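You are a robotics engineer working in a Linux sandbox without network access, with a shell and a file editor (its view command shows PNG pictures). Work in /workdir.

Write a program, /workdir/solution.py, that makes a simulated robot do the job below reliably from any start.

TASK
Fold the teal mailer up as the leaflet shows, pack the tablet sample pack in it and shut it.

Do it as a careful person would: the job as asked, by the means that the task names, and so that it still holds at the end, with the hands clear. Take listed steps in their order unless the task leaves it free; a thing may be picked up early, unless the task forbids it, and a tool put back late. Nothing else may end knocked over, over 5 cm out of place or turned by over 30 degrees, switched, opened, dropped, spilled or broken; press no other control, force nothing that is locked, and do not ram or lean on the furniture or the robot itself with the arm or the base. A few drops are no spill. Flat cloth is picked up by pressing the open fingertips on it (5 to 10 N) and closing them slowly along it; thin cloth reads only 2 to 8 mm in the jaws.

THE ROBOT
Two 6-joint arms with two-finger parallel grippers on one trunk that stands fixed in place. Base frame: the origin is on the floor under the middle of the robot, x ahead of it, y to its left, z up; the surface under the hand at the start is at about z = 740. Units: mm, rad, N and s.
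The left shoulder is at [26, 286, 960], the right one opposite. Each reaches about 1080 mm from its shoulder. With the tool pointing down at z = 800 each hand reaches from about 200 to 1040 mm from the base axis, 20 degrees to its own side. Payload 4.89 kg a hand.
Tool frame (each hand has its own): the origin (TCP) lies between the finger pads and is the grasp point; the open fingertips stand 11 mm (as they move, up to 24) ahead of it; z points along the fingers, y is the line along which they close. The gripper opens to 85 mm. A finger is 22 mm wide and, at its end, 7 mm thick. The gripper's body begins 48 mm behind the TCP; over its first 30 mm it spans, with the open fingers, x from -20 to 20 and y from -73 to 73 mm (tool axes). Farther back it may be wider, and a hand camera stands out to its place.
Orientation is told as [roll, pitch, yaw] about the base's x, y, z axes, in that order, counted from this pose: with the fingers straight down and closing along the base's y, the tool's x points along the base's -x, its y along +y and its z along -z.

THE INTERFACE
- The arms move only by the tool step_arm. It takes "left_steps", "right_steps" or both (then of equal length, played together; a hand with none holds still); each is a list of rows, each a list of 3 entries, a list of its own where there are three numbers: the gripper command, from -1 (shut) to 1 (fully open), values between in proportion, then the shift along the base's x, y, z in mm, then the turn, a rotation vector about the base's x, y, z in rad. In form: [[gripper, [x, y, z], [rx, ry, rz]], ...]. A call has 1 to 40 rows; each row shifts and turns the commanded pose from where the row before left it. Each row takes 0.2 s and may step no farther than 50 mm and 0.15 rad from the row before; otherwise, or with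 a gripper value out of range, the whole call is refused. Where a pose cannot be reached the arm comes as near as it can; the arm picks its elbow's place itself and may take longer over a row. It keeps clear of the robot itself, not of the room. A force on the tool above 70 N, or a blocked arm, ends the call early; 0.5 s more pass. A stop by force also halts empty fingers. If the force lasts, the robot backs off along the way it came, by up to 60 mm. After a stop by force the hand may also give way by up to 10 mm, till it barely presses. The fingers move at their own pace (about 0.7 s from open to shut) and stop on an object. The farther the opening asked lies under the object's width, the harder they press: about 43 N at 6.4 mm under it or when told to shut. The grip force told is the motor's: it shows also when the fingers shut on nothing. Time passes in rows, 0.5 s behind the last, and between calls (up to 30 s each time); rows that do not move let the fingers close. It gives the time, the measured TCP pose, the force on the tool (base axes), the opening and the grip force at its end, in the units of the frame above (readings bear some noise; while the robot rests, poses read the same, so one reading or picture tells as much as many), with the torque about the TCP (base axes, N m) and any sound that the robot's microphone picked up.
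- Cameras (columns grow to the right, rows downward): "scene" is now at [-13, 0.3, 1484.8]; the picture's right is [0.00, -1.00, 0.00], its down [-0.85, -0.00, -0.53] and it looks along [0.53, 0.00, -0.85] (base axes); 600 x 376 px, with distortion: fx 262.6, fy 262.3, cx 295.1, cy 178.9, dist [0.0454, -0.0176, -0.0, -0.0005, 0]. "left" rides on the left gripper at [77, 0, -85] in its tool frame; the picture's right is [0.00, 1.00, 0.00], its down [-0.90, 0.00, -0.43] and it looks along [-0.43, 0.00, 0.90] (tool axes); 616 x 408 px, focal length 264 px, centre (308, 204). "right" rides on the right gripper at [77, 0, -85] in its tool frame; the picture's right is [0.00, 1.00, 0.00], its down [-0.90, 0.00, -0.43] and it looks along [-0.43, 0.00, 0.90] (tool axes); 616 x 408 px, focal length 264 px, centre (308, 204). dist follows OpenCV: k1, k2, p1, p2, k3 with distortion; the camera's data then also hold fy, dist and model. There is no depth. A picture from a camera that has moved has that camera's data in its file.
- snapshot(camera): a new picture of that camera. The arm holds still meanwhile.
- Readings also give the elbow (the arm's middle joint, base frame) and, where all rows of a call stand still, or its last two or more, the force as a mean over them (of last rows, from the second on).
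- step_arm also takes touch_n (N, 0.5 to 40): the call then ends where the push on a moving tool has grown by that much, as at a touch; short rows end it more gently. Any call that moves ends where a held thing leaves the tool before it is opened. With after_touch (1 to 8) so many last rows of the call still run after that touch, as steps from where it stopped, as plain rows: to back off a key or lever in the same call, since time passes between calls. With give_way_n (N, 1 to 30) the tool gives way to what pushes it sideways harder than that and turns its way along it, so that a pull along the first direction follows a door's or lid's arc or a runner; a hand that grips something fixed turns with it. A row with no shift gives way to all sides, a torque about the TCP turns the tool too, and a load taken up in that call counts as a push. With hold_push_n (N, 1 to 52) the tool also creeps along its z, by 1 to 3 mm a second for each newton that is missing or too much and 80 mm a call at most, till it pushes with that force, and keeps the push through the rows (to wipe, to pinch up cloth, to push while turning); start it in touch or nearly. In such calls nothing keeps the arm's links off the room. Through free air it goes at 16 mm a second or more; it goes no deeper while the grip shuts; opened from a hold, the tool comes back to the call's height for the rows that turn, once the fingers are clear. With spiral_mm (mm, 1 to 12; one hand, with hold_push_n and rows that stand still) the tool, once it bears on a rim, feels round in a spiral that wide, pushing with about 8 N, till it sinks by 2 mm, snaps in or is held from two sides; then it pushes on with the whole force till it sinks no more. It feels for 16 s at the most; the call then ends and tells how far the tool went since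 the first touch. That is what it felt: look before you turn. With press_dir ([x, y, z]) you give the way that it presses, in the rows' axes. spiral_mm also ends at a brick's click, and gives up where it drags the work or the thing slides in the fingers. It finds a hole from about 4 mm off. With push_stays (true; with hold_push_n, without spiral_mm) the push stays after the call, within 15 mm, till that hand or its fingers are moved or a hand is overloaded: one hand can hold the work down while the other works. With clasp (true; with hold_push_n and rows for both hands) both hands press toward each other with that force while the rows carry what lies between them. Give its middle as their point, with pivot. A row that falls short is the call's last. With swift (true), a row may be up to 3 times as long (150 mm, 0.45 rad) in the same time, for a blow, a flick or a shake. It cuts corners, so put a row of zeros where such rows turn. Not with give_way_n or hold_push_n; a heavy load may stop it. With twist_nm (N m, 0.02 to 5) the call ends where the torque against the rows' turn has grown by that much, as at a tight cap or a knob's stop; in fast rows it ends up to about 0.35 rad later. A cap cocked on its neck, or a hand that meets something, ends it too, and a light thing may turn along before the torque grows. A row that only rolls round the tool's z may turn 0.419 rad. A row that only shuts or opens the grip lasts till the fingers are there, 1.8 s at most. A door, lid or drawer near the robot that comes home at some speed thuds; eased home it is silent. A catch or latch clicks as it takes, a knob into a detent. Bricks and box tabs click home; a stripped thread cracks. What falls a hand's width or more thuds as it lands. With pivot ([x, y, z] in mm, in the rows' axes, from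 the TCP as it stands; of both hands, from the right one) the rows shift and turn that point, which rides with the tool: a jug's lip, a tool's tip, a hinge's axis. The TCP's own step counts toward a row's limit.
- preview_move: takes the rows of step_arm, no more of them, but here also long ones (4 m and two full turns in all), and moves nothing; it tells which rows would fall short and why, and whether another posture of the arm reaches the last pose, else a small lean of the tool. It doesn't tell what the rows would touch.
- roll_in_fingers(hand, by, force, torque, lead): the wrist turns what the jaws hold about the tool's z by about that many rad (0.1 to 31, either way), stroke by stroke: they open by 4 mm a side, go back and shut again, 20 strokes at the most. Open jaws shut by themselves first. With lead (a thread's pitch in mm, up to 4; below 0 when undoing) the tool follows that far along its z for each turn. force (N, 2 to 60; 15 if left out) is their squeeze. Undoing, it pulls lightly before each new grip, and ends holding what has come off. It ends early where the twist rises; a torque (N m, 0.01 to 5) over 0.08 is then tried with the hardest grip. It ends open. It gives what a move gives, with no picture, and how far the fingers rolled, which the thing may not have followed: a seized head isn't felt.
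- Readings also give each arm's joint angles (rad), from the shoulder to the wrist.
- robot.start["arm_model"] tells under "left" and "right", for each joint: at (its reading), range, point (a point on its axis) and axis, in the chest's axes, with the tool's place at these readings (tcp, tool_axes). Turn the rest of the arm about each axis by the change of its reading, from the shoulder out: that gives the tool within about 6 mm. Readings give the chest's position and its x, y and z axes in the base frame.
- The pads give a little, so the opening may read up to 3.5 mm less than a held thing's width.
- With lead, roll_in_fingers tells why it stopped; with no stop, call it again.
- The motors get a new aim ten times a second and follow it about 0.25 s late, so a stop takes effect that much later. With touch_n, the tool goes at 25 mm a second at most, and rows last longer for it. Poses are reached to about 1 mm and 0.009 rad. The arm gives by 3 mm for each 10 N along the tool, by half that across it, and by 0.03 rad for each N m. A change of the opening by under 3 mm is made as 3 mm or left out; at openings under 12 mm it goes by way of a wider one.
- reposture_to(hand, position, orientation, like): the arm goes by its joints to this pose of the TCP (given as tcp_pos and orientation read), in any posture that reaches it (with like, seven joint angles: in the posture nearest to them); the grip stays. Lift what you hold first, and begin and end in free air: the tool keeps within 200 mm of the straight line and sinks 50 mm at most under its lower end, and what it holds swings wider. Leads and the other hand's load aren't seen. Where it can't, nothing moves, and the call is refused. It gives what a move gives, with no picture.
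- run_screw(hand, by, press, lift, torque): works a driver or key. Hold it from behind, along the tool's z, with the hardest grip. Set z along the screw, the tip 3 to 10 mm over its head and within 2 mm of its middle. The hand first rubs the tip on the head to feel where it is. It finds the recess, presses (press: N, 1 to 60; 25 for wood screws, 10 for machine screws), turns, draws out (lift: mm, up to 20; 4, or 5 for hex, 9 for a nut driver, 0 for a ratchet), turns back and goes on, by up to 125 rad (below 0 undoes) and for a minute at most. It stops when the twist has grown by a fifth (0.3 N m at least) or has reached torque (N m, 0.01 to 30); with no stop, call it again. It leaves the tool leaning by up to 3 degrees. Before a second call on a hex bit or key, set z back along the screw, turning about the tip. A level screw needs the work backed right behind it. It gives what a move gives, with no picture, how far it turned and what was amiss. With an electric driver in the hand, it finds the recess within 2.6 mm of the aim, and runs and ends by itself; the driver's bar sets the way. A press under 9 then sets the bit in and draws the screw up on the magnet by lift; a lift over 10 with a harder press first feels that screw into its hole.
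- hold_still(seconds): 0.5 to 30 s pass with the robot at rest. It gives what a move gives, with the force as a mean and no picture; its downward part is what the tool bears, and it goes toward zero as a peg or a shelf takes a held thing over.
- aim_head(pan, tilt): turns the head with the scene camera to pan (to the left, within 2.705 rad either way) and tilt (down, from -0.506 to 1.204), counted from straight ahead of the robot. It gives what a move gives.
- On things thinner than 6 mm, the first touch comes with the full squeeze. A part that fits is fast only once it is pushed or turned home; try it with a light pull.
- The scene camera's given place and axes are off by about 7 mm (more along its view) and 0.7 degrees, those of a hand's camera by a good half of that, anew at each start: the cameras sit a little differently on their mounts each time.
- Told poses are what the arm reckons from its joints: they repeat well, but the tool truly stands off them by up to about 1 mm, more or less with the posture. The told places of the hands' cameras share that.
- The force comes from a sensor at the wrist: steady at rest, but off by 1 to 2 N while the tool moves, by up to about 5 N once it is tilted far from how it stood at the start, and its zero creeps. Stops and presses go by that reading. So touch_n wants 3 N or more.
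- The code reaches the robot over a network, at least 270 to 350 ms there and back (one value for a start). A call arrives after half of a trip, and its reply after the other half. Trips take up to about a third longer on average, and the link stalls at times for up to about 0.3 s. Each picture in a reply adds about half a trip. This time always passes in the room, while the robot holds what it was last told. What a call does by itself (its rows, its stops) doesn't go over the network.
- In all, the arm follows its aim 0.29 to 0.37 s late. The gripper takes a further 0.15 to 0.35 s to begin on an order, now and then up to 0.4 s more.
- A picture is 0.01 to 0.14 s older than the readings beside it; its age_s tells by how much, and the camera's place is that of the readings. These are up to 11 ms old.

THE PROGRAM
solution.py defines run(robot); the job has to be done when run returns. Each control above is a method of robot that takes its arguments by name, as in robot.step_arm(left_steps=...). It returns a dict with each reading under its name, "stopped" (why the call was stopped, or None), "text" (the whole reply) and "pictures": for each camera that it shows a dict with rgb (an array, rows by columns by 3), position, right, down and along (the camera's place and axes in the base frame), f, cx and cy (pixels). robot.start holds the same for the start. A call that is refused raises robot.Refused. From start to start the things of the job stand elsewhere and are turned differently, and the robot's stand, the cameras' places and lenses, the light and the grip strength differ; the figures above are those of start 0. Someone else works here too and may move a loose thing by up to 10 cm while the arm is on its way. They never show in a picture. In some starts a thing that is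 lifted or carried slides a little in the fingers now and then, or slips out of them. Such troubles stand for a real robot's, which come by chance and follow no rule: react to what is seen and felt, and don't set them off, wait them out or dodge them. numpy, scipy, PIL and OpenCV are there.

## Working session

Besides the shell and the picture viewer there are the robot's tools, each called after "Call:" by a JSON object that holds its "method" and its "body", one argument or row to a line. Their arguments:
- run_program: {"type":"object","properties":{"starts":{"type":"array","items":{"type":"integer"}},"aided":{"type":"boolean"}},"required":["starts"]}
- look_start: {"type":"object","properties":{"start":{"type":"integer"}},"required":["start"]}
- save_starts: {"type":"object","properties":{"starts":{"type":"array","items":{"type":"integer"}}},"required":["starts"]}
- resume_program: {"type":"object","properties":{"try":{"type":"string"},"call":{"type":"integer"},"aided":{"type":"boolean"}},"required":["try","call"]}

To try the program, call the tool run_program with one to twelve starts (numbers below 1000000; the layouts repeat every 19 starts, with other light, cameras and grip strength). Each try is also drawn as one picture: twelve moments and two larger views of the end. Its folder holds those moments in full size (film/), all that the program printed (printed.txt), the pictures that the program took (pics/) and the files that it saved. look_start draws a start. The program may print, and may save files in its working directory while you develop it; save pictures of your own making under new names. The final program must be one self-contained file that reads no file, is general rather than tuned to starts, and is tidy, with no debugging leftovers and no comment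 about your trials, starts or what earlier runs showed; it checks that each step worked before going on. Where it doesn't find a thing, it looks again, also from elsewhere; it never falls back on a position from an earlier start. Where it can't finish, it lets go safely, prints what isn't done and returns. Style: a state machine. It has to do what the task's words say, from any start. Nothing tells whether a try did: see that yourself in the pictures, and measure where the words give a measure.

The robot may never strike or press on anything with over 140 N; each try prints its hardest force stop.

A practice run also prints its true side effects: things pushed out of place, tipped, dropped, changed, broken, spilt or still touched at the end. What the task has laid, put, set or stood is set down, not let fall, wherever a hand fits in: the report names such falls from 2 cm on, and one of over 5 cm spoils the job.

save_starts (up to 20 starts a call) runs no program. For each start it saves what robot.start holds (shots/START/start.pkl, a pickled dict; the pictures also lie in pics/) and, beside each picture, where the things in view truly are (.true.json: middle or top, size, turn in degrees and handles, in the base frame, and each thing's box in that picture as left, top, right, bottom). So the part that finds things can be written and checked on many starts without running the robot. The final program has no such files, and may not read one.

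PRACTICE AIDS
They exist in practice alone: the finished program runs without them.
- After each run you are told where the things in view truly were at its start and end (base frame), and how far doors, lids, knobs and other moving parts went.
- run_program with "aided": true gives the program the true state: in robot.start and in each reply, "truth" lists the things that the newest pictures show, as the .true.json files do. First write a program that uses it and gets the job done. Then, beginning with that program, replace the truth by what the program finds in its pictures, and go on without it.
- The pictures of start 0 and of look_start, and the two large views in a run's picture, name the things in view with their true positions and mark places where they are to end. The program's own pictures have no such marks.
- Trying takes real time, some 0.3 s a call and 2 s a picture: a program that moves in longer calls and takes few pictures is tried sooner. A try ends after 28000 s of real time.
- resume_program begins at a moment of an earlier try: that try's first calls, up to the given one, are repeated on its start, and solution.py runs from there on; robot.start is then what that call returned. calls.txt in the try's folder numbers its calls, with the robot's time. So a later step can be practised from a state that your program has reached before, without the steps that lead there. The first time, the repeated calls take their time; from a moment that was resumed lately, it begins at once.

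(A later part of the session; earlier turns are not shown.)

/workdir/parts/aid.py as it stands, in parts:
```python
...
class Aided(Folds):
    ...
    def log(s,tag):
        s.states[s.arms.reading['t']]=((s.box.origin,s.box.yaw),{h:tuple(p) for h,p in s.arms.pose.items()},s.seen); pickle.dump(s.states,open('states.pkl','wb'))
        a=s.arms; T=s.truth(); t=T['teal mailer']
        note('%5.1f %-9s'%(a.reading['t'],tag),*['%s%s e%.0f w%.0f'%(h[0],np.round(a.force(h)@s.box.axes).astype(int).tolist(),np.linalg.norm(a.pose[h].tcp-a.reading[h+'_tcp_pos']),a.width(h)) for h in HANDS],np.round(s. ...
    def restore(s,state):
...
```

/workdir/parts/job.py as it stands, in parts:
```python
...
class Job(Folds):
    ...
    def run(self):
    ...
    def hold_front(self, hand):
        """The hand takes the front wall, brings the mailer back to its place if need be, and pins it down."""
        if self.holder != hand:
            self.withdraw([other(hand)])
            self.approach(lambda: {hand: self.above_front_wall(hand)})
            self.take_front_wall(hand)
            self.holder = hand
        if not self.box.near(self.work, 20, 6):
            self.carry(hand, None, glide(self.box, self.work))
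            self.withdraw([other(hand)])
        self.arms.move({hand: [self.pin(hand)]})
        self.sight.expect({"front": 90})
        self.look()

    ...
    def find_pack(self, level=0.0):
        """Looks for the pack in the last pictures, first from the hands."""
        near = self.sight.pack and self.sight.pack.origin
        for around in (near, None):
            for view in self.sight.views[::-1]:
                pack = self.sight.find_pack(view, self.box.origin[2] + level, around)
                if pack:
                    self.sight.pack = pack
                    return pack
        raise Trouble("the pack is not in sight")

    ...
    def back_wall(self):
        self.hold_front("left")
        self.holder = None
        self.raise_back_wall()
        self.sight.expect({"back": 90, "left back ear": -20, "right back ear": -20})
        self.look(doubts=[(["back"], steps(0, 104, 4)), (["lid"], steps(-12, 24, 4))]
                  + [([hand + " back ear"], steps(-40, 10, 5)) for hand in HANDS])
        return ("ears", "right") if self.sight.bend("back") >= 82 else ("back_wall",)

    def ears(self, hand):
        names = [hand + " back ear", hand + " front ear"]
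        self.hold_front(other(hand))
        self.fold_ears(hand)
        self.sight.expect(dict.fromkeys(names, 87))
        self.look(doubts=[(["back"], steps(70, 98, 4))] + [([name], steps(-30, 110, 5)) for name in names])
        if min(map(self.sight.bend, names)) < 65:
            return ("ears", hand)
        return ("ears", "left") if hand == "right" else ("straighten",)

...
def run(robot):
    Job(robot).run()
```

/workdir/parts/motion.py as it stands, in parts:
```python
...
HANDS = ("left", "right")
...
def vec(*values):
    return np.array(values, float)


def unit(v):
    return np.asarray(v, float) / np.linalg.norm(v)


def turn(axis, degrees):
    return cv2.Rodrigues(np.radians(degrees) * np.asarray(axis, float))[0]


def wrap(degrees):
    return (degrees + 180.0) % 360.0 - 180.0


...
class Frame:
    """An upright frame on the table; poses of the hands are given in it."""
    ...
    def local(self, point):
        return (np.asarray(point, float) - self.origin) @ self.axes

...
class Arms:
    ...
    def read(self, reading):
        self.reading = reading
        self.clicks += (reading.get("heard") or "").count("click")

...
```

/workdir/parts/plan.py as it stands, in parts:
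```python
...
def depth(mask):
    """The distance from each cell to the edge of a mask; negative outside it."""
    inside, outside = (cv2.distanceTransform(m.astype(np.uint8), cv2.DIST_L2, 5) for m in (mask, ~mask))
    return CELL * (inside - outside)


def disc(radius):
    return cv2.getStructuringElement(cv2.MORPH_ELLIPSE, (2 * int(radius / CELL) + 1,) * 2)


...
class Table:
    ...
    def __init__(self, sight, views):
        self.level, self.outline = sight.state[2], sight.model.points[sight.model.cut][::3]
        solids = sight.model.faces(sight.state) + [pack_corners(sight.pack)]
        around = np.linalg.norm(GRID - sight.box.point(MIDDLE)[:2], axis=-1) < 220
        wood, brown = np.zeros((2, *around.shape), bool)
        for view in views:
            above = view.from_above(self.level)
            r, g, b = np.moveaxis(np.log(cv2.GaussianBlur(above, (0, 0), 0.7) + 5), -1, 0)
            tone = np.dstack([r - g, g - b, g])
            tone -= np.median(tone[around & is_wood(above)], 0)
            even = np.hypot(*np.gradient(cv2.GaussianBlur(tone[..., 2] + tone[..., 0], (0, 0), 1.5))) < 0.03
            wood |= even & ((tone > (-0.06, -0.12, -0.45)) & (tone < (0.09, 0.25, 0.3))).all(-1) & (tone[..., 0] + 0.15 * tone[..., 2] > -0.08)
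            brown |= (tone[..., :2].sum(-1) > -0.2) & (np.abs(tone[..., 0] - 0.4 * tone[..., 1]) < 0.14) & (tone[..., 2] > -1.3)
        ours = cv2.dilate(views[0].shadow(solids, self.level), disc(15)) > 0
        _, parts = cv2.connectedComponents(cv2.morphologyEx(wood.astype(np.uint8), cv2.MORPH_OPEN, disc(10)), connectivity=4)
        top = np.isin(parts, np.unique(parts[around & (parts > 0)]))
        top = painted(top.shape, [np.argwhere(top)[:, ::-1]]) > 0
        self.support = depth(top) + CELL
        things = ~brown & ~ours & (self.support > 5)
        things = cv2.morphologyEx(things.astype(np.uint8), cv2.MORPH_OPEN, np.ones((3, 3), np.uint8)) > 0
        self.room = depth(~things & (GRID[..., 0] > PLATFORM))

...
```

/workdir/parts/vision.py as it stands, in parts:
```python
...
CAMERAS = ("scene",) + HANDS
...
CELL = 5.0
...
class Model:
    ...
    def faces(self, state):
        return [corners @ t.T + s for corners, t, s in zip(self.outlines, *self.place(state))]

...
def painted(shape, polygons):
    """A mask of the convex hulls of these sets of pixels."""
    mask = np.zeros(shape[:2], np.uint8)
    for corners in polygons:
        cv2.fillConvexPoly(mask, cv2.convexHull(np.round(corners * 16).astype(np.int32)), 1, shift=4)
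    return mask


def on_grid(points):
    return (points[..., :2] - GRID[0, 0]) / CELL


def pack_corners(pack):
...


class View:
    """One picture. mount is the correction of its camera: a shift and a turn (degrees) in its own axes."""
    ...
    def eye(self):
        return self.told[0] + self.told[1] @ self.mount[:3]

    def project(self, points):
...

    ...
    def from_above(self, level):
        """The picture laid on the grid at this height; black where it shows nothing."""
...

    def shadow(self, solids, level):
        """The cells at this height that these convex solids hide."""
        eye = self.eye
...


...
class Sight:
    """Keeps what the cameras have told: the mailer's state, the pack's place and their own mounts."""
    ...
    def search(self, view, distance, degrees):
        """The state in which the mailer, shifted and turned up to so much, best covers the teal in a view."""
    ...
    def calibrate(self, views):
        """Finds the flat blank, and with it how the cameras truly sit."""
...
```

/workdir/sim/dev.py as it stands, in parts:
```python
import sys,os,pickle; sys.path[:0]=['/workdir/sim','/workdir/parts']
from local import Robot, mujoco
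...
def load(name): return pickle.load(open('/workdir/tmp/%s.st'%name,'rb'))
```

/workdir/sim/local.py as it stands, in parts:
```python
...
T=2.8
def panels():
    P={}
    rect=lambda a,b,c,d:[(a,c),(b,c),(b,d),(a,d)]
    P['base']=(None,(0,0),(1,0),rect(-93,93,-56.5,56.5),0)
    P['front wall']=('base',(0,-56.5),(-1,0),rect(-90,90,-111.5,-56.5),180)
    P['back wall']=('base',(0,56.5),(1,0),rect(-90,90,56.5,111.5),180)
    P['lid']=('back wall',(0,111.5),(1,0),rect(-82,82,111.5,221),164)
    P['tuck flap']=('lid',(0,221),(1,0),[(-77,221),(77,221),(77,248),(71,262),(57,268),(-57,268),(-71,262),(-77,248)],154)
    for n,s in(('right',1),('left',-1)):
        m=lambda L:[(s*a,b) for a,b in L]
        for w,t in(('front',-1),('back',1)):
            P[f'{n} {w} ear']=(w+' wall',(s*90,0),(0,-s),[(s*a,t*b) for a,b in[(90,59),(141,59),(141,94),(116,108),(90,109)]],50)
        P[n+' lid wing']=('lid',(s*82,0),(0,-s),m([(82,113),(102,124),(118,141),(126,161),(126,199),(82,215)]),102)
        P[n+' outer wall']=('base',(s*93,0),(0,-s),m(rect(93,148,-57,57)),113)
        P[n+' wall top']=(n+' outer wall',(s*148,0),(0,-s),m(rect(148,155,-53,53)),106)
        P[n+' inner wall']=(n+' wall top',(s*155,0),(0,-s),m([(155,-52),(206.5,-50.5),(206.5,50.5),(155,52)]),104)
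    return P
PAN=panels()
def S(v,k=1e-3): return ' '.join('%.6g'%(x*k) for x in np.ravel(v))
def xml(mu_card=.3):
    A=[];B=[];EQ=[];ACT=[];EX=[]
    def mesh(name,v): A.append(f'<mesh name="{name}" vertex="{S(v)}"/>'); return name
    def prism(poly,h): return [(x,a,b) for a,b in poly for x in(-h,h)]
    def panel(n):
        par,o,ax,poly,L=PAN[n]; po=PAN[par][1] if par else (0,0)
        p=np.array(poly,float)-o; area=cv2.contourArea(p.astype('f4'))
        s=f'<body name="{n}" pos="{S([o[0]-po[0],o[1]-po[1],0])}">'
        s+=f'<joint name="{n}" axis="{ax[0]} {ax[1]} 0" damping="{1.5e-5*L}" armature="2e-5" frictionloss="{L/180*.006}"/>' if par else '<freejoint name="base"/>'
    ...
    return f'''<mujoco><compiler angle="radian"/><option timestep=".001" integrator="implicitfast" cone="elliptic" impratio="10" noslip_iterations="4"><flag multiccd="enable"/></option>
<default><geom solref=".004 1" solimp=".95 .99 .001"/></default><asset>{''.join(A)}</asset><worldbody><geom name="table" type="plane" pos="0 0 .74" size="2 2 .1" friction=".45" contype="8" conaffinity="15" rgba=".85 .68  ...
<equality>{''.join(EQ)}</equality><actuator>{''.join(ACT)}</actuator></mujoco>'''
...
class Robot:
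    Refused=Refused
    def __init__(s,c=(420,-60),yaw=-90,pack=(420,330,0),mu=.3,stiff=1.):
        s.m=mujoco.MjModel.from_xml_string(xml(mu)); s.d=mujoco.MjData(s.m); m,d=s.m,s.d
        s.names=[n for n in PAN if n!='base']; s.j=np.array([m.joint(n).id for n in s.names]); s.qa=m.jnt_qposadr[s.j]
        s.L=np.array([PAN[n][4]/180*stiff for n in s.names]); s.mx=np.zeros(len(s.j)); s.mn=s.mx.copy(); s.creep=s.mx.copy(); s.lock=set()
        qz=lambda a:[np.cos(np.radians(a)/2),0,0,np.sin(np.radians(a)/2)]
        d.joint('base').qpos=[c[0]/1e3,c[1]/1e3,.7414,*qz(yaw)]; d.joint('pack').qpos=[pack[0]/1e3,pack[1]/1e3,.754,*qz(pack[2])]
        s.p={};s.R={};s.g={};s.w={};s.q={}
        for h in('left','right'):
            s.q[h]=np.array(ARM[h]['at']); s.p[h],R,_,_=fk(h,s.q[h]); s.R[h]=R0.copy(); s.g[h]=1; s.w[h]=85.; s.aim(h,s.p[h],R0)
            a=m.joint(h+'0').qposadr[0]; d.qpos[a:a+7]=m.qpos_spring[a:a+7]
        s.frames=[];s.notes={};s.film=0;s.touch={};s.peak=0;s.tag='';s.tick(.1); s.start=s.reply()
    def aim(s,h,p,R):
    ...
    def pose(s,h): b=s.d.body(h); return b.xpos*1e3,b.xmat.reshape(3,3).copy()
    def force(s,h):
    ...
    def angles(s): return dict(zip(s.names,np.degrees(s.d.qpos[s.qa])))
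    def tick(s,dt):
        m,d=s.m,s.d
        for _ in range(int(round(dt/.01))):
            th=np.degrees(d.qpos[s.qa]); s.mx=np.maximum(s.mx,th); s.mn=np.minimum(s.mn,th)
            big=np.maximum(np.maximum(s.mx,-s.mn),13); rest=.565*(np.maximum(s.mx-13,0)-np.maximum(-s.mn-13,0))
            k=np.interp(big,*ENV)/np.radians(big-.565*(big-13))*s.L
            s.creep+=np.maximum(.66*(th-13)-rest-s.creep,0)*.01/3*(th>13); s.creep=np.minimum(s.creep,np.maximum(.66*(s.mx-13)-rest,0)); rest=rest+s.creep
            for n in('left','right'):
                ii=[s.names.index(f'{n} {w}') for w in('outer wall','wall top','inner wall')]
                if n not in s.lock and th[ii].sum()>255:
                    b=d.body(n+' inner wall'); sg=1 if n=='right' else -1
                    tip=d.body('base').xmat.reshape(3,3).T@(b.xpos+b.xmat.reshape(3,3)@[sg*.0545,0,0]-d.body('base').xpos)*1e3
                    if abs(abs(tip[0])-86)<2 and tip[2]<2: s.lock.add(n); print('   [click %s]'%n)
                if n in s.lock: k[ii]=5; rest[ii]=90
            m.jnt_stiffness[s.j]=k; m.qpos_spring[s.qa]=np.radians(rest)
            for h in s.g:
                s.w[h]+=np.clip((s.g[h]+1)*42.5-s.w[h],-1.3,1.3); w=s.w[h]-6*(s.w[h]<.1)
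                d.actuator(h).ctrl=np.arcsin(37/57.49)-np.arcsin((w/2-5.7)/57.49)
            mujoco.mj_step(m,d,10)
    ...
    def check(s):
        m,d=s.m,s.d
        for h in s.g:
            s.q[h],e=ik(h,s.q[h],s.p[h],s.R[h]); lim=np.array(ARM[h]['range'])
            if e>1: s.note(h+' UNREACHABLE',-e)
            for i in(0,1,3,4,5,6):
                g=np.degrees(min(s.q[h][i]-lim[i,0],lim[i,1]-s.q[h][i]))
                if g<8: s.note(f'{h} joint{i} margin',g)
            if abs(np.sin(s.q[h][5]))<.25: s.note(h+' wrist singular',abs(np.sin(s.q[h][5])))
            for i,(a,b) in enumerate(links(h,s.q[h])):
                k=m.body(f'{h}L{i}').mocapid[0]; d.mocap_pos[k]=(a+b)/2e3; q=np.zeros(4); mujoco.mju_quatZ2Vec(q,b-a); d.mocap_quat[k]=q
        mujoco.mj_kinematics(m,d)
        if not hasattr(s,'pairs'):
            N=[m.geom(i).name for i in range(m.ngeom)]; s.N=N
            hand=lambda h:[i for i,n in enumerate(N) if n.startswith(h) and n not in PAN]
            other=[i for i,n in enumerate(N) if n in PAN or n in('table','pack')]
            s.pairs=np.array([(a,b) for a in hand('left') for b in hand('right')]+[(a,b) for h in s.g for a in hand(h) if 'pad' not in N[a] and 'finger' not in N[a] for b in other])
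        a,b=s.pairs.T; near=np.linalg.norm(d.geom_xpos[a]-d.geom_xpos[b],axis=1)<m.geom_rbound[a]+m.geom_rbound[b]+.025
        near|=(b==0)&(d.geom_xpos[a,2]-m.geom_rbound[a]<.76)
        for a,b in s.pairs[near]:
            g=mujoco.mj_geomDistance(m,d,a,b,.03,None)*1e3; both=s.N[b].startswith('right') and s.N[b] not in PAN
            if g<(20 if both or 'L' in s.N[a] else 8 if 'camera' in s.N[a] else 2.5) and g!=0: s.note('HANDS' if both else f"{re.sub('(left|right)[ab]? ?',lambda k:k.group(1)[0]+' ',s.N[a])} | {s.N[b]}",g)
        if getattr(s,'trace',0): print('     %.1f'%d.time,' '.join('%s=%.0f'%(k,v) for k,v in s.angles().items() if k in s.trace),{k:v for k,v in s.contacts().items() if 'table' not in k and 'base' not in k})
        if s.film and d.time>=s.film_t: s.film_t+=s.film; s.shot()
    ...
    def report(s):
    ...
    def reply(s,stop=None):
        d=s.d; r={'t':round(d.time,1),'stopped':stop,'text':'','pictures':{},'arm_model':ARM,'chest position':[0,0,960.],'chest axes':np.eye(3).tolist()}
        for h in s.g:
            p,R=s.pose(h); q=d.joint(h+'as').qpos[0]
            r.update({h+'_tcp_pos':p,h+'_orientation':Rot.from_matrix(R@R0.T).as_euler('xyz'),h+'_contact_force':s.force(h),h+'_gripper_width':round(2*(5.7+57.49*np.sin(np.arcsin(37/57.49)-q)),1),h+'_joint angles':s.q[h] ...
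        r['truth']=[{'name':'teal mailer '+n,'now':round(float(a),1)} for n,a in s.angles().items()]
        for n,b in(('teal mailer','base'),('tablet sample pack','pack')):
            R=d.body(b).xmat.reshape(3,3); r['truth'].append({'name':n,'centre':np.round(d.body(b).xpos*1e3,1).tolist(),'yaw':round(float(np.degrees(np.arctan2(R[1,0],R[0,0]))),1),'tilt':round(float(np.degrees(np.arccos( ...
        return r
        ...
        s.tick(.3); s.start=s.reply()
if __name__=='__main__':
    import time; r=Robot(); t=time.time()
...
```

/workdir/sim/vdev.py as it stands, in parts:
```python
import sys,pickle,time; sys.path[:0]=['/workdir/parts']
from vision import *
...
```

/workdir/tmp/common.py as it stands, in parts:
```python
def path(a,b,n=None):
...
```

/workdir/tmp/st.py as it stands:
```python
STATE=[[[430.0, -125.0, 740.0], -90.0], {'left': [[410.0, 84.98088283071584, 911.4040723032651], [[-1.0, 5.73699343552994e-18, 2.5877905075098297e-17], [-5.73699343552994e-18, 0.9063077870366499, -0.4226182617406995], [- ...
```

```bash
cd /workdir && python - <<'E'
s=open('parts/plan.py').read()
s=s.replace("self.support = depth(top) + CELL","self.support = depth(top) + 2 * CELL")
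s=s.replace("top = np.isin(parts, np.unique(parts[around & (parts > 0)]))","top = np.isin(parts, parts[(depth(ours) > -30) & (parts > 0)])")
s=s.replace("(self.support > 5)","(self.support > 12)")
open('parts/plan.py','w').write(s)
s=open('sim/local.py').read()
s=s.replace("def xml(mu_card=.3):","def xml(mu_card=.3,extra=''):").replace("{''.join(B)}</worldbody>","{''.join(B)}{extra}</worldbody>")
s=s.replace("mu=.3,stiff=1.):","mu=.3,stiff=1.,extra=''):").replace("xml(mu))","xml(mu,extra))")
s=s.replace("if n in PAN or n in('table','pack')]","if n in PAN or n in('table','pack') or n.startswith('OBS')]")
s=s.replace("for b in other])","for b in other]+[(a,b) for b in other if N[b].startswith('OBS') for a,n in enumerate(N) if n in PAN or n=='pack' or 'finger' in n])")
s=s.replace("if g<(20 if both or","if g<(20 if both or 'OBS' in s.N[b] or")
s=s.replace("s.lock.add(n); print('   [click %s]'%n)","s.lock.add(n); s.heard='click, click'")
s=s.replace("        for h in s.g:\n            p,R=s.pose(h); q=d.joint","        if getattr(s,'heard',0): r['heard']=s.heard; s.heard=0\n        for h in s.g:\n            p,R=s.pose(h); q=d.joint")
s=s.replace("            if n in s.lock: k[ii]=5; rest[ii]=90\n","            if n in s.lock: k[ii]=5; rest[ii]=90\n            i=s.names.index('lid')\n            if th[i]>87: k[i]=1; rest[i]=90\n")
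open('sim/local.py','w').write(s)
E
cat > sim/world.py <<'E'
import sys,json,pickle,time; sys.path[:0]=['/workdir/sim','/workdir/parts']
import local; from local import mujoco, S as SS
from job import *
np.set_printoptions(precision=1,suppress=True,linewidth=200)
LEAF={0:((725,64),(775,-361)),1:((692,94),(689,-328)),2:((714,92),(728,-347)),3:((683,283),(992,-28)),4:((656,94),(683,-333)),5:((711,61),(769,-361)),6:((694,56),(783,-361)),7:((819,125),(819,-314)),8:((728,69),(725,-356)),9:((650,92),(728,-328)),10:((775,56),(781,-375)),11:((789,292),(781,-139)),12:((822,183),(828,-239)),13:((714,-75),(733,-494)),14:((678,47),(675,-378)),15:((769,-97),(733,-522)),16:((719,131),(756,-303)),17:((669,72),(675,-353)),18:((744,-56),(744,-486))}
class World(local.Robot):
    def __init__(s,n,seed=0,shift=(0,0,0)):
        st=pickle.load(open(f'/workdir/shots/{n}/start.pkl','rb')); T={}
        for c in CAMERAS: T.update({t['name']:t for t in json.load(open(f'/workdir/shots/{n}/pics/000_{c}.true.json'))['things']})
        m,k=T['teal mailer'],T['tablet sample pack']; s.scene={a:b for a,b in st['pictures']['scene'].items() if a not in('dist','rgb')}
        sg=Sight(None); v=View('scene',st['pictures']['scene'],sg.mounts[0]); sg.calibrate([v]); d=vec(*m['centre'][:2],0)-vec(*sg.state[:2],0); pk=sg.find_pack(v,740)
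        tex=v.from_above(740).clip(0,255).astype('u1'); hole=cv2.dilate(v.shadow(sg.model.faces(sg.state)+[pack_corners(pk)],740),disc(15))
        tex=cv2.inpaint(tex,hole,3,cv2.INPAINT_TELEA); s.tex=cv2.warpAffine(tex,np.array([[1,0,d[0]/CELL],[0,1,d[1]/CELL]]),tex.shape[1::-1])
        ex=''
        def box(name,c,size,yaw=0,lean=0):
            q=Rotation.from_euler('ZY',[yaw,lean],degrees=True); return f'<geom name="OBS {name}" type="box" pos="{SS(vec(*c)+q.apply([0,0,size[2]/2]))}" size="{SS(vec(*size)/2)}" quat="{SS(np.roll(q.as_quat(),1),1)}" contype="0" conaffinity="0" group="2"/>'
        a,b=np.array(LEAF[n%19],float); ex+=box('leaflet',(*((a+b)/2+d[:2]),740),(2,430,265),np.degrees(np.arctan2(*(a-b)[::-1]))-90,15)
        if 'yellow plug' in T:
            x,y,_=T['yellow plug']['centre']; ex+=box('plate',(x+105,y-150,740),(140,390,5))+box('rig',(x+105,y-170,740),(90,330,95))+box('plugs',(x-60,y-150,740),(140,345,14))+box('sign',(x+235,y-200,740),(2,310,220),0,15)
        ex+=box('platform',(-100,0,700),(520,1200,95))
        super().__init__(vec(*m['centre'][:2])+shift[:2],m['yaw']+shift[2],(*k['centre'][:2],k['yaw']),extra=ex)
        for h in HANDS:
            s.p[h]=vec(*st[h+'_tcp_pos']); s.aim(h,s.p[h],local.R0); a=s.m.joint(h+'0').qposadr[0]; s.d.qpos[a:a+7]=s.m.qpos_spring[a:a+7]; s.q[h]=vec(*st[h+'_joint angles'])
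        s.tick(.1); s.start=s.reply(); s.mounts=(np.random.default_rng(n+seed).normal(size=18)*Sight.MOUNT_SPREAD*.6).reshape(3,6); s.check(); s.notes={}
    def aim_head(s,pan,tilt): return s.reply()
    def snapshot(s,camera):
        m,d=s.m,s.d
        if camera=='scene': p=dict(s.scene); W,H=600,376
        else:
            t,R=s.pose(camera); p=dict(position=t+R@[77,0,-85],right=R@[0,1,0],down=R@unit([-.9026,0,-.4305]),along=R@unit([-.4305,0,.9026]),f=264.5,cx=308,cy=204); W,H=616,408
        p['rgb']=np.zeros((H,W,3)); v=View(camera,p,s.mounts[CAMERAS.index(camera)]); R=v.told[1]@turn(v.mount[3:],1); eye=v.eye
        a,b=np.meshgrid((np.arange(W)-v.centre[0])/v.focal[0],(np.arange(H)-v.centre[1])/v.focal[1]); V=np.dstack([a,b,a*0+1])@R.T
        P=eye+V*((740-eye[2])/np.minimum(V[...,2:],-.01)); im=cv2.remap(s.tex,on_grid(P).astype('f4'),None,1,borderValue=(120,85,45)).astype('f4')
        def hull(i):
            c=m.geom_aabb[i,:3]+m.geom_aabb[i,3:]*np.array([(x,y,z) for x in(-1,1) for y in(-1,1) for z in(-1,1)]); return v.project((d.geom_xpos[i]+c@d.geom_xmat[i].reshape(3,3).T)*1e3)
        mask=cv2.dilate(painted(im.shape,[hull(i) for i,n in enumerate(s.N) if n in local.PAN or n=='pack']),np.ones((15,15),'u1'))>0
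        U=V[mask]/np.linalg.norm(V[mask],axis=1)[:,None]; N=len(U)
        if N:
            g=np.zeros(N,np.int32); t=np.zeros(N); n=np.zeros(N*3); o=eye+R[:,2]*(8 if camera!='scene' else 0)*0
            if camera!='scene': own=m.geom(camera+' camera').id; m.geom_group[own]=3
            mujoco.mj_multiRay(m,d,o/1e3,U.ravel(),np.array([1,0,0,0,0,0],'u1'),1,-1,g,t,n,N,10); n=n.reshape(-1,3)
            if camera!='scene': m.geom_group[own]=0
            card=np.array([x in local.PAN for x in s.N])[g]; face=abs((d.geom_xmat[g].reshape(-1,3,3).transpose(0,2,1)@n[...,None])[...,0])
            face=abs((d.xmat[m.geom_bodyid[g]].reshape(-1,3,3)[:,:,2]*n).sum(1))>.7
            col=np.where(card[:,None],np.where(face[:,None],vec(45,160,155)*(.5+.5*abs(n[:,2:])),vec(110,80,50)),vec(25,20,18))
            col[g==m.geom('pack').id]=(70,100,190); col[g<=0]=im[mask][g<=0]; im[mask]=col
        p['rgb']=cv2.GaussianBlur(im,(0,0),.7).clip(0,255).astype('u1'); s.last=p['rgb']; s.tick(.3)
        return {'pictures':{camera:p}}
SH={'front':'F','back':'B','lid':'lid','tuck':'tuck','front wall':'F','back wall':'B','tuck flap':'tuck'}
def short(n): return SH.get(n) or n[0].upper()+''.join(w[0] for w in n.split()[1:])
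TN={'front':'front wall','back':'back wall','tuck':'tuck flap','lid':'lid'}
for h in HANDS:
    for a,b in(('front ear',)*2,('back ear',)*2,('wing','lid wing'),('outer','outer wall'),('top','wall top'),('inner','inner wall')): TN[h+' '+a]=h+' '+b
class DevSight(Sight):
    verbose=1
    def note(s,st,found,missing,tag):
        r=s.robot; t=r.reply()['truth'][-2]; A=r.angles(); e=Frame(st[:3],st[3]).local(t['centre'])[:2]
        bad=' '.join('%s %.0f/%.0f'%(short(n),a,A[TN[n]]) for n,a in zip(s.model.names[1:],st[4:]) if abs(a-A[TN[n]])>4)
        if s.verbose>1 or (s.verbose and (bad or abs(e).max()>1 or missing>.1*found)): print('      see',tag,e,round(wrap(t['yaw']-st[3]),1),found,missing,bad)
class Dev(Job):
    verbose=0; stop=None; keep=None
    def __init__(s,r): super().__init__(r); s.sight=DevSight(r)
    def log(s,tag):
        r=s.robot; t=r.reply()['truth'][-2]
        if tag[0]=='=' and s.keep: s.keep(s,tag)
        if s.box and (s.verbose or tag[0] in '=T' or tag[:4] in('work','marg','insi')):
            print('%5.1f %-9s'%(r.d.time,tag),*['%s%s'%(h[0],np.round(r.force(h)@s.box.axes).astype(int).tolist()) for h in HANDS if s.verbose],*([np.round(s.box.local(t['centre']),1).tolist(),round(wrap(t['yaw']-s.box.yaw),1),' '.join('%s=%.0f'%(short(k),v) for k,v in r.angles().items() if abs(v)>1)] if s.verbose else []))
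        if not s.verbose: r.notes={k:v for k,v in r.notes.items() if re.search('OBS|HANDS|UNREACH|margin|singular|L[0-9]|camera|pack',k[1])}
        if r.notes and not s.verbose: print('      before',tag,end='')
        r.report(); r.tag=tag
        if tag==s.stop: raise KeyboardInterrupt
if __name__=='__main__':
    for n in eval(sys.argv[1]):
        print('#### layout',n); t=time.time(); r=World(n); j=Dev(r); j.verbose=int(sys.argv[2]); j.stop=sys.argv[3] if sys.argv[3:] else None
        try: j.run()
        except KeyboardInterrupt: pass
        print('sim %.0f real %.0f peak %.0f'%(r.d.time,time.time()-t,r.peak),flush=True)
E
cd sim && export OMP_NUM_THREADS=1 OPENBLAS_NUM_THREADS=1 && timeout 560 python world.py [0] 1 2>&1 | cut -c1-210
```

```text
#### layout 0
      see scene [-2.5  2.8] -0.2 242 2 
  9.2 work [ 415.  -100.   740.2] -90.0 l[0, 0, 0] r[0, 0, 0] [0.0, 0.3, 1.2] 0.3 
  9.2 =park_pack l[0, 0, 0] r[0, 0, 0] [0.0, 0.3, 1.2] 0.3 
  9.2 margin -112 25 [605.  150.  740.2] l[0, 0, 0] r[0, 0, 0] [0.0, 0.3, 1.2] 0.3 
 17.2 picked    l[0, 0, -1] r[0, 0, 0] [0.0, 0.3, 1.2] 0.3 
 29.8 =park_pack l[0, 0, 0] r[0, 0, 0] [0.0, 0.3, 1.2] 0.3 
   ! left joint6 margin 0.0; left UNREACHABLE -93.6
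 29.8 margin 25 25 [610.  150.  740.2] l[0, 0, 0] r[0, 0, 0] [0.0, 0.3, 1.2] 0.3 
 29.8 =front_wall l[0, 0, 0] r[0, 0, 0] [0.0, 0.3, 1.2] 0.3 
 40.9 table     l[0, 0, 35] r[0, 1, 10] [-0.1, -0.1, 1.1] 0.3 
 43.0 edge      l[0, 1, 35] r[0, -6, 1] [-0.1, 0.0, 1.1] 0.3 
 43.0 0.4 -0.6  l[0, 1, 35] r[0, -6, 1] [-0.1, 0.0, 1.1] 0.3 
 45.7 creased   l[0, 2, 35] r[-1, -14, 7] [-0.3, 0.7, 1.1] 0.2 F=45
 47.4 let go    l[0, 2, 35] r[0, 0, 0] [-0.3, 0.5, 1.1] 0.2 F=18
 52.7 over      l[0, 2, 35] r[0, -6, 14] [-0.3, 0.5, 1.1] 0.2 F=144 Rfe=-8 Lfe=-8
 57.7 held      l[0, 3, 35] r[-1, -6, 14] [-0.5, 0.7, 1.1] 0.2 F=144 Rfe=-8 Lfe=-8
 61.1 front up  l[0, 0, 0] r[0, 0, 0] [-0.5, 0.4, 1.2] 0.2 F=88
 67.1 =park_pack l[0, 0, 0] r[0, 0, 0] [-0.1, -0.0, 1.2] 0.3 F=88
 67.1 margin 25 25 [610.  150.  740.2] l[0, 0, 0] r[0, 0, 0] [-0.1, -0.0, 1.2] 0.3 F=88
 67.1 =turn_blank l[0, 0, 0] r[0, 0, 0] [-0.1, -0.0, 1.2] 0.3 F=88
 74.2 gripped   l[0, 0, 0] r[0, 0, 0] [-0.3, -0.1, 1.3] -0.0 F=90
 76.9 carried   l[0, 0, 0] r[0, 0, 0] [-0.2, 0.0, 1.8] -0.0 F=89
 79.5 =back_wall l[0, 0, 0] r[0, 0, 0] [0.3, -0.4, 1.8] 0.3 F=89
 85.2 tilted    l[1, 0, 3] r[0, 0, 0] [-2.0, -0.1, 21.7] 0.0 F=90 Low=2 Lwt=5 Liw=2
   ! l follower | front wall -5.4
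 92.4 under     l[0, 0, 36] r[0, 0, 0] [-4.7, 1.0, 1.1] -0.1 F=88 B=3 lid=3
 95.7 raised    l[0, 0, 36] r[1, 1, -1] [-4.7, 0.9, 1.1] -0.1 F=88 B=76 lid=10 tuck=1
103.5 hold      l[0, 1, 36] r[0, 0, 0] [-4.9, 1.1, 1.2] 0.0 F=87 B=35 Lwt=-1
   ! r driver | OBS leaflet 16.3; r coupler | OBS leaflet 17.3; r L4 | OBS leaflet 18.5
110.8 over      l[0, 1, 35] r[0, 6, 17] [-5.0, 0.7, 1.1] 0.0 F=84 B=155 Rbe=-19 Lbe=-19 Lwt=-1 Liw=1
118.8 held      l[-1, 2, 35] r[0, 8, 17] [-5.3, 1.1, 1.1] 0.0 F=82 B=155 Rbe=-19 Lbe=-19 Lwt=-1 Liw=1
121.5 back up   l[0, 0, 35] r[0, 0, 0] [-5.2, 0.5, 1.2] 0.0 F=83 B=97 Rbe=-4 Lbe=-4 Lwt=-1
      see 2 [-0.1  0. ] 0.2 568 104 F 92/83
126.7 =ears right l[0, 0, 0] r[0, 0, 0] [-0.1, 0.0, 1.2] 0.2 F=83 B=94 Rbe=-4 Lbe=-4
      see 2 [0.7 4.1] 0.4 268 38 F 92/82 Lbe -8/-4
134.0 gripped   l[0, 0, 0] r[0, 0, 0] [1.1, -0.1, 1.3] 0.0 F=90 B=93 Rbe=-4 Lbe=-4
144.1 ear       l[-1, -1, 18] r[0, -1, 0] [0.6, -1.3, 1.1] -0.4 F=90 B=86 Rbe=155 Lbe=-4
   ! r body | right lid wing 0.0
153.3 ear       l[0, 0, 16] r[0, 1, 0] [-0.0, -0.2, 1.2] 0.2 F=90 B=91 Rfe=153 Rbe=92 Lbe=-4
   ! right joint3 margin 2.1
156.3 ears      l[1, 0, 16] r[0, 0, 0] [0.2, -0.2, 1.2] 0.2 F=90 B=91 Rfe=92 Rbe=92 Lbe=-4
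157.2 =ears left l[1, 0, 16] r[0, 0, 0] [0.4, -0.5, 1.2] 0.2 F=90 B=91 Rfe=92 Rbe=92 Lbe=-4
169.0 gripped   l[0, 0, 0] r[0, 0, 0] [0.6, 0.0, 1.2] -0.1 F=90 B=91 Rfe=92 Rbe=92 Lbe=-4
179.3 ear       l[-1, -1, 0] r[1, 0, 18] [-0.2, 0.3, 1.1] 0.2 F=90 B=87 Rfe=92 Rbe=92 Lbe=152
   ! l body | left lid wing -0.0
188.5 ear       l[0, 1, 0] r[0, 0, 16] [-0.1, 0.5, 1.2] 0.2 F=90 B=91 Rfe=92 Rbe=92 Lfe=154 Lbe=91
191.5 ears      l[0, 0, 0] r[0, 0, 16] [-0.2, 0.5, 1.2] 0.1 F=90 B=91 Rfe=92 Rbe=92 Lfe=92 Lbe=91
192.4 =straighten l[0, 0, 0] r[0, 0, 16] [-0.6, 0.3, 1.2] 0.2 F=90 B=91 Rfe=92 Rbe=92 Lfe=92 Lbe=91
200.1 nudged    l[0, 2, 0] r[-1, 1, 16] [0.1, 0.3, 1.2] 0.4 F=90 B=91 Rfe=92 Rbe=92 Lfe=92 Lbe=91
   ! r follower | front wall -5.2
205.2 =side left l[0, 0, 0] r[0, 1, 16] [-0.4, 0.2, 1.2] 0.2 F=90 B=91 Rfe=92 Rbe=92 Lfe=92 Lbe=91
210.1 tilted    l[0, 0, 0] r[0, 0, 0] [1.7, 0.0, 12.3] 0.1 F=90 B=91 Rfe=92 Rbe=92 Row=4 Lfe=92 Lbe=91
212.0 under     l[0, 0, 0] r[0, 0, 21] [1.0, 0.1, 1.2] -0.0 F=90 B=91 Rfe=92 Rbe=92 Lfe=92 Lbe=91 Low=7 Lwt=4 Liw=4
215.9 outer up  l[-3, 0, 2] r[0, 1, 19] [1.1, 0.5, 1.1] -0.2 F=90 B=91 Rfe=92 Rbe=92 Lfe=92 Lbe=91 Low=90 Lwt=38 Liw=14
219.0 rolled    l[2, 0, 4] r[-1, 1, 20] [0.8, 0.6, 1.1] -0.3 F=90 B=91 Rfe=92 Rbe=92 Lfe=90 Lbe=90 Low=91 Lwt=113 Liw=33
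   ! l L4 | tuck flap 17.4
221.5 pinched   l[0, -1, -2] r[-3, 0, 16] [0.3, 0.2, 2.2] -0.3 F=91 B=91 Rfe=92 Rbe=92 Lfe=90 Lbe=90 Low=90 Lwt=90 Liw=90
   ! l L4 | tuck flap 9.5
223.6 seated    l[2, 8, 13] r[4, 3, 31] [1.9, 2.1, 1.1] -0.7 F=90 B=91 Rfe=92 Rbe=92 Lfe=90 Lbe=90 Low=89 Lwt=91 Liw=91
   ! l L4 | tuck flap 10.1
225.5 side      l[0, 0, 0] r[13, 4, 31] [4.2, 1.9, 1.1] -0.0 F=90 B=91 Rfe=92 Rbe=92 Lfe=90 Lbe=90 Low=90 Lwt=90 Liw=90
   ! l L4 | tuck flap 17.5
230.2 pressed   l[2, 5, 40] r[17, 7, 27] [5.7, 3.6, 1.0] -0.0 F=89 B=91 Rfe=92 Rbe=92 Lfe=90 Lbe=90 Low=90 Lwt=91 Liw=90
      see 1 [-0.3  0.4] 0.2 362 23 Li 94/90
234.3 =side right l[0, 0, 0] r[11, 5, 27] [-0.3, 0.4, 1.1] 0.2 F=89 B=91 Rfe=92 Rbe=92 Lfe=90 Lbe=90 Low=90 Lwt=90 Liw=90
      see 1 [-0.  -0.8] 0.4 272 6 Lo 86/90 Li 94/90
246.3 gripped   l[0, 0, 0] r[0, 0, 0] [0.2, -0.0, 1.2] 0.0 F=90 B=91 Rfe=92 Rbe=92 Lfe=90 Lbe=90 Low=90 Lwt=90 Liw=90
      see 1 [ 0.1 -0.7] 0.3 414 40 Lo 83/90 Li 94/90
251.6 tilted    l[0, 0, 0] r[0, 0, 0] [-0.4, -0.0, 11.3] -0.0 F=90 B=91 Rfe=92 Rbe=92 Lfe=90 Lbe=90 Low=90 Lwt=90 Liw=90
253.5 under     l[0, 0, 22] r[0, 0, 0] [0.2, 0.1, 1.1] 0.1 F=90 B=91 Rfe=92 Rbe=92 Row=8 Rwt=4 Riw=4 Lfe=90 Lbe=90 Low=90 Lwt=90 Liw=90
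257.4 outer up  l[-1, 0, 20] r[4, 0, 2] [0.1, 0.5, 1.1] 0.4 F=90 B=91 Rfe=92 Rbe=92 Row=90 Rwt=40 Riw=13 Lfe=90 Lbe=90 Low=90 Lwt=90 Liw=90
260.5 rolled    l[0, 0, 21] r[0, 0, 6] [0.4, 0.6, 1.0] 0.5 F=90 B=91 Rfe=90 Rbe=90 Row=91 Rwt=114 Riw=32 Lfe=90 Lbe=90 Low=90 Lwt=90 Liw=90
   ! r L4 | tuck flap 17.1
263.0 pinched   l[1, 0, 17] r[1, -1, -3] [0.5, 0.5, 2.4] 0.4 F=91 B=91 Rfe=90 Rbe=90 Row=90 Rwt=90 Riw=90 Lfe=90 Lbe=90 Low=90 Lwt=90 Liw=90
   ! r L4 | tuck flap 9.0
265.1 seated    l[-6, 2, 31] r[-2, 8, 13] [-1.6, 1.8, 1.0] 1.0 F=90 B=91 Rfe=90 Rbe=90 Row=89 Rwt=91 Riw=91 Lfe=90 Lbe=90 Low=90 Lwt=90 Liw=90
   ! r L4 | tuck flap 8.9
267.0 side      l[-14, 3, 31] r[0, 0, 0] [-3.7, 1.7, 1.0] 0.2 F=90 B=91 Rfe=90 Rbe=90 Row=90 Rwt=90 Riw=90 Lfe=90 Lbe=90 Low=90 Lwt=90 Liw=90
   ! r L4 | tuck flap 16.2
271.7 pressed   l[-19, 7, 27] r[-2, 6, 40] [-5.2, 3.8, 0.9] 0.4 F=89 B=91 Rfe=90 Rbe=90 Row=89 Rwt=91 Riw=90 Lfe=90 Lbe=90 Low=90 Lwt=90 Liw=90
      see 2 [-0.1 -0.5] 0.1 361 39 Lo 82/90 Ri 94/90
275.8 =pack     l[-11, 5, 27] r[0, 0, 0] [-0.1, -0.5, 1.0] 0.1 F=90 B=91 Rfe=90 Rbe=90 Row=90 Rwt=90 Riw=90 Lfe=90 Lbe=90 Low=90 Lwt=90 Liw=90
      see 1 [ 0.3 -0.4] 0.2 290 11 Ri 94/90
Step 'pack': the pack is not in sight.
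287.2 TROUBLE the pack is not in sight l[0, 0, 0] r[2, 0, 25] [0.3, -0.4, 1.1] 0.2 F=88 B=91 Rfe=90 Rbe=90 Row=90 Rwt=90 Riw=90 Lfe=90 Lbe=90 Low=90 Lwt=90 Liw=90
      see 1 [-0.   0.1] 0.1 625 59 Lfe 84/90
296.1 =pack     l[0, 0, 0] r[0, 0, 0] [-0.0, 0.1, 1.2] 0.1 F=88 B=91 Rfe=90 Rbe=90 Row=90 Rwt=90 Riw=90 Lfe=90 Lbe=90 Low=90 Lwt=90 Liw=90
      see 1 [ 0.7 -0.4] 0.3 314 12 Lfe 84/90
Step 'pack': the pack is not in sight.
302.8 TROUBLE the pack is not in sight l[0, 0, 0] r[2, 0, 26] [0.7, -0.4, 1.1] 0.3 F=88 B=91 Rfe=90 Rbe=90 Row=90 Rwt=90 Riw=90 Lfe=90 Lbe=90 Low=90 Lwt=90 Liw=90
      see 1 [-0.1  0.1] 0.1 632 49 Lfe 83/90
311.7 =pack     l[0, 0, 0] r[0, 0, 0] [-0.1, 0.1, 1.2] 0.1 F=88 B=91 Rfe=90 Rbe=90 Row=90 Rwt=90 Riw=90 Lfe=90 Lbe=90 Low=90 Lwt=90 Liw=90
      see 1 [ 0.5 -0.3] 0.2 303 15 Lfe 83/90
Step 'pack': the pack is not in sight.
318.4 TROUBLE the pack is not in sight l[0, 0, 0] r[2, 0, 26] [0.5, -0.3, 1.1] 0.2 F=88 B=91 Rfe=90 Rbe=90 Row=90 Rwt=90 Riw=90 Lfe=90 Lbe=90 Low=90 Lwt=90 Liw=90
      see 1 [-0.2  0.1] 0.2 623 44 Lfe 82/90 Ri 94/90
327.3 =pack     l[0, 0, 0] r[0, 0, 0] [-0.2, 0.1, 1.2] 0.2 F=88 B=91 Rfe=90 Rbe=90 Row=90 Rwt=90 Riw=90 Lfe=90 Lbe=90 Low=90 Lwt=90 Liw=90
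      see 1 [ 0.3 -0.4] 0.3 297 14 Lfe 82/90 Ri 94/90
Step 'pack': the pack is not in sight.
334.0 TROUBLE the pack is not in sight l[0, 0, 0] r[2, 0, 26] [0.3, -0.4, 1.1] 0.2 F=88 B=91 Rfe=90 Rbe=90 Row=90 Rwt=90 Riw=90 Lfe=90 Lbe=90 Low=90 Lwt=90 Liw=90
      see 1 [-0.1  0.1] 0.2 627 46 Lfe 82/90 Ri 94/90
Not done: the step 'pack' and all that follows it.
sim 343 real 181 peak 41
```

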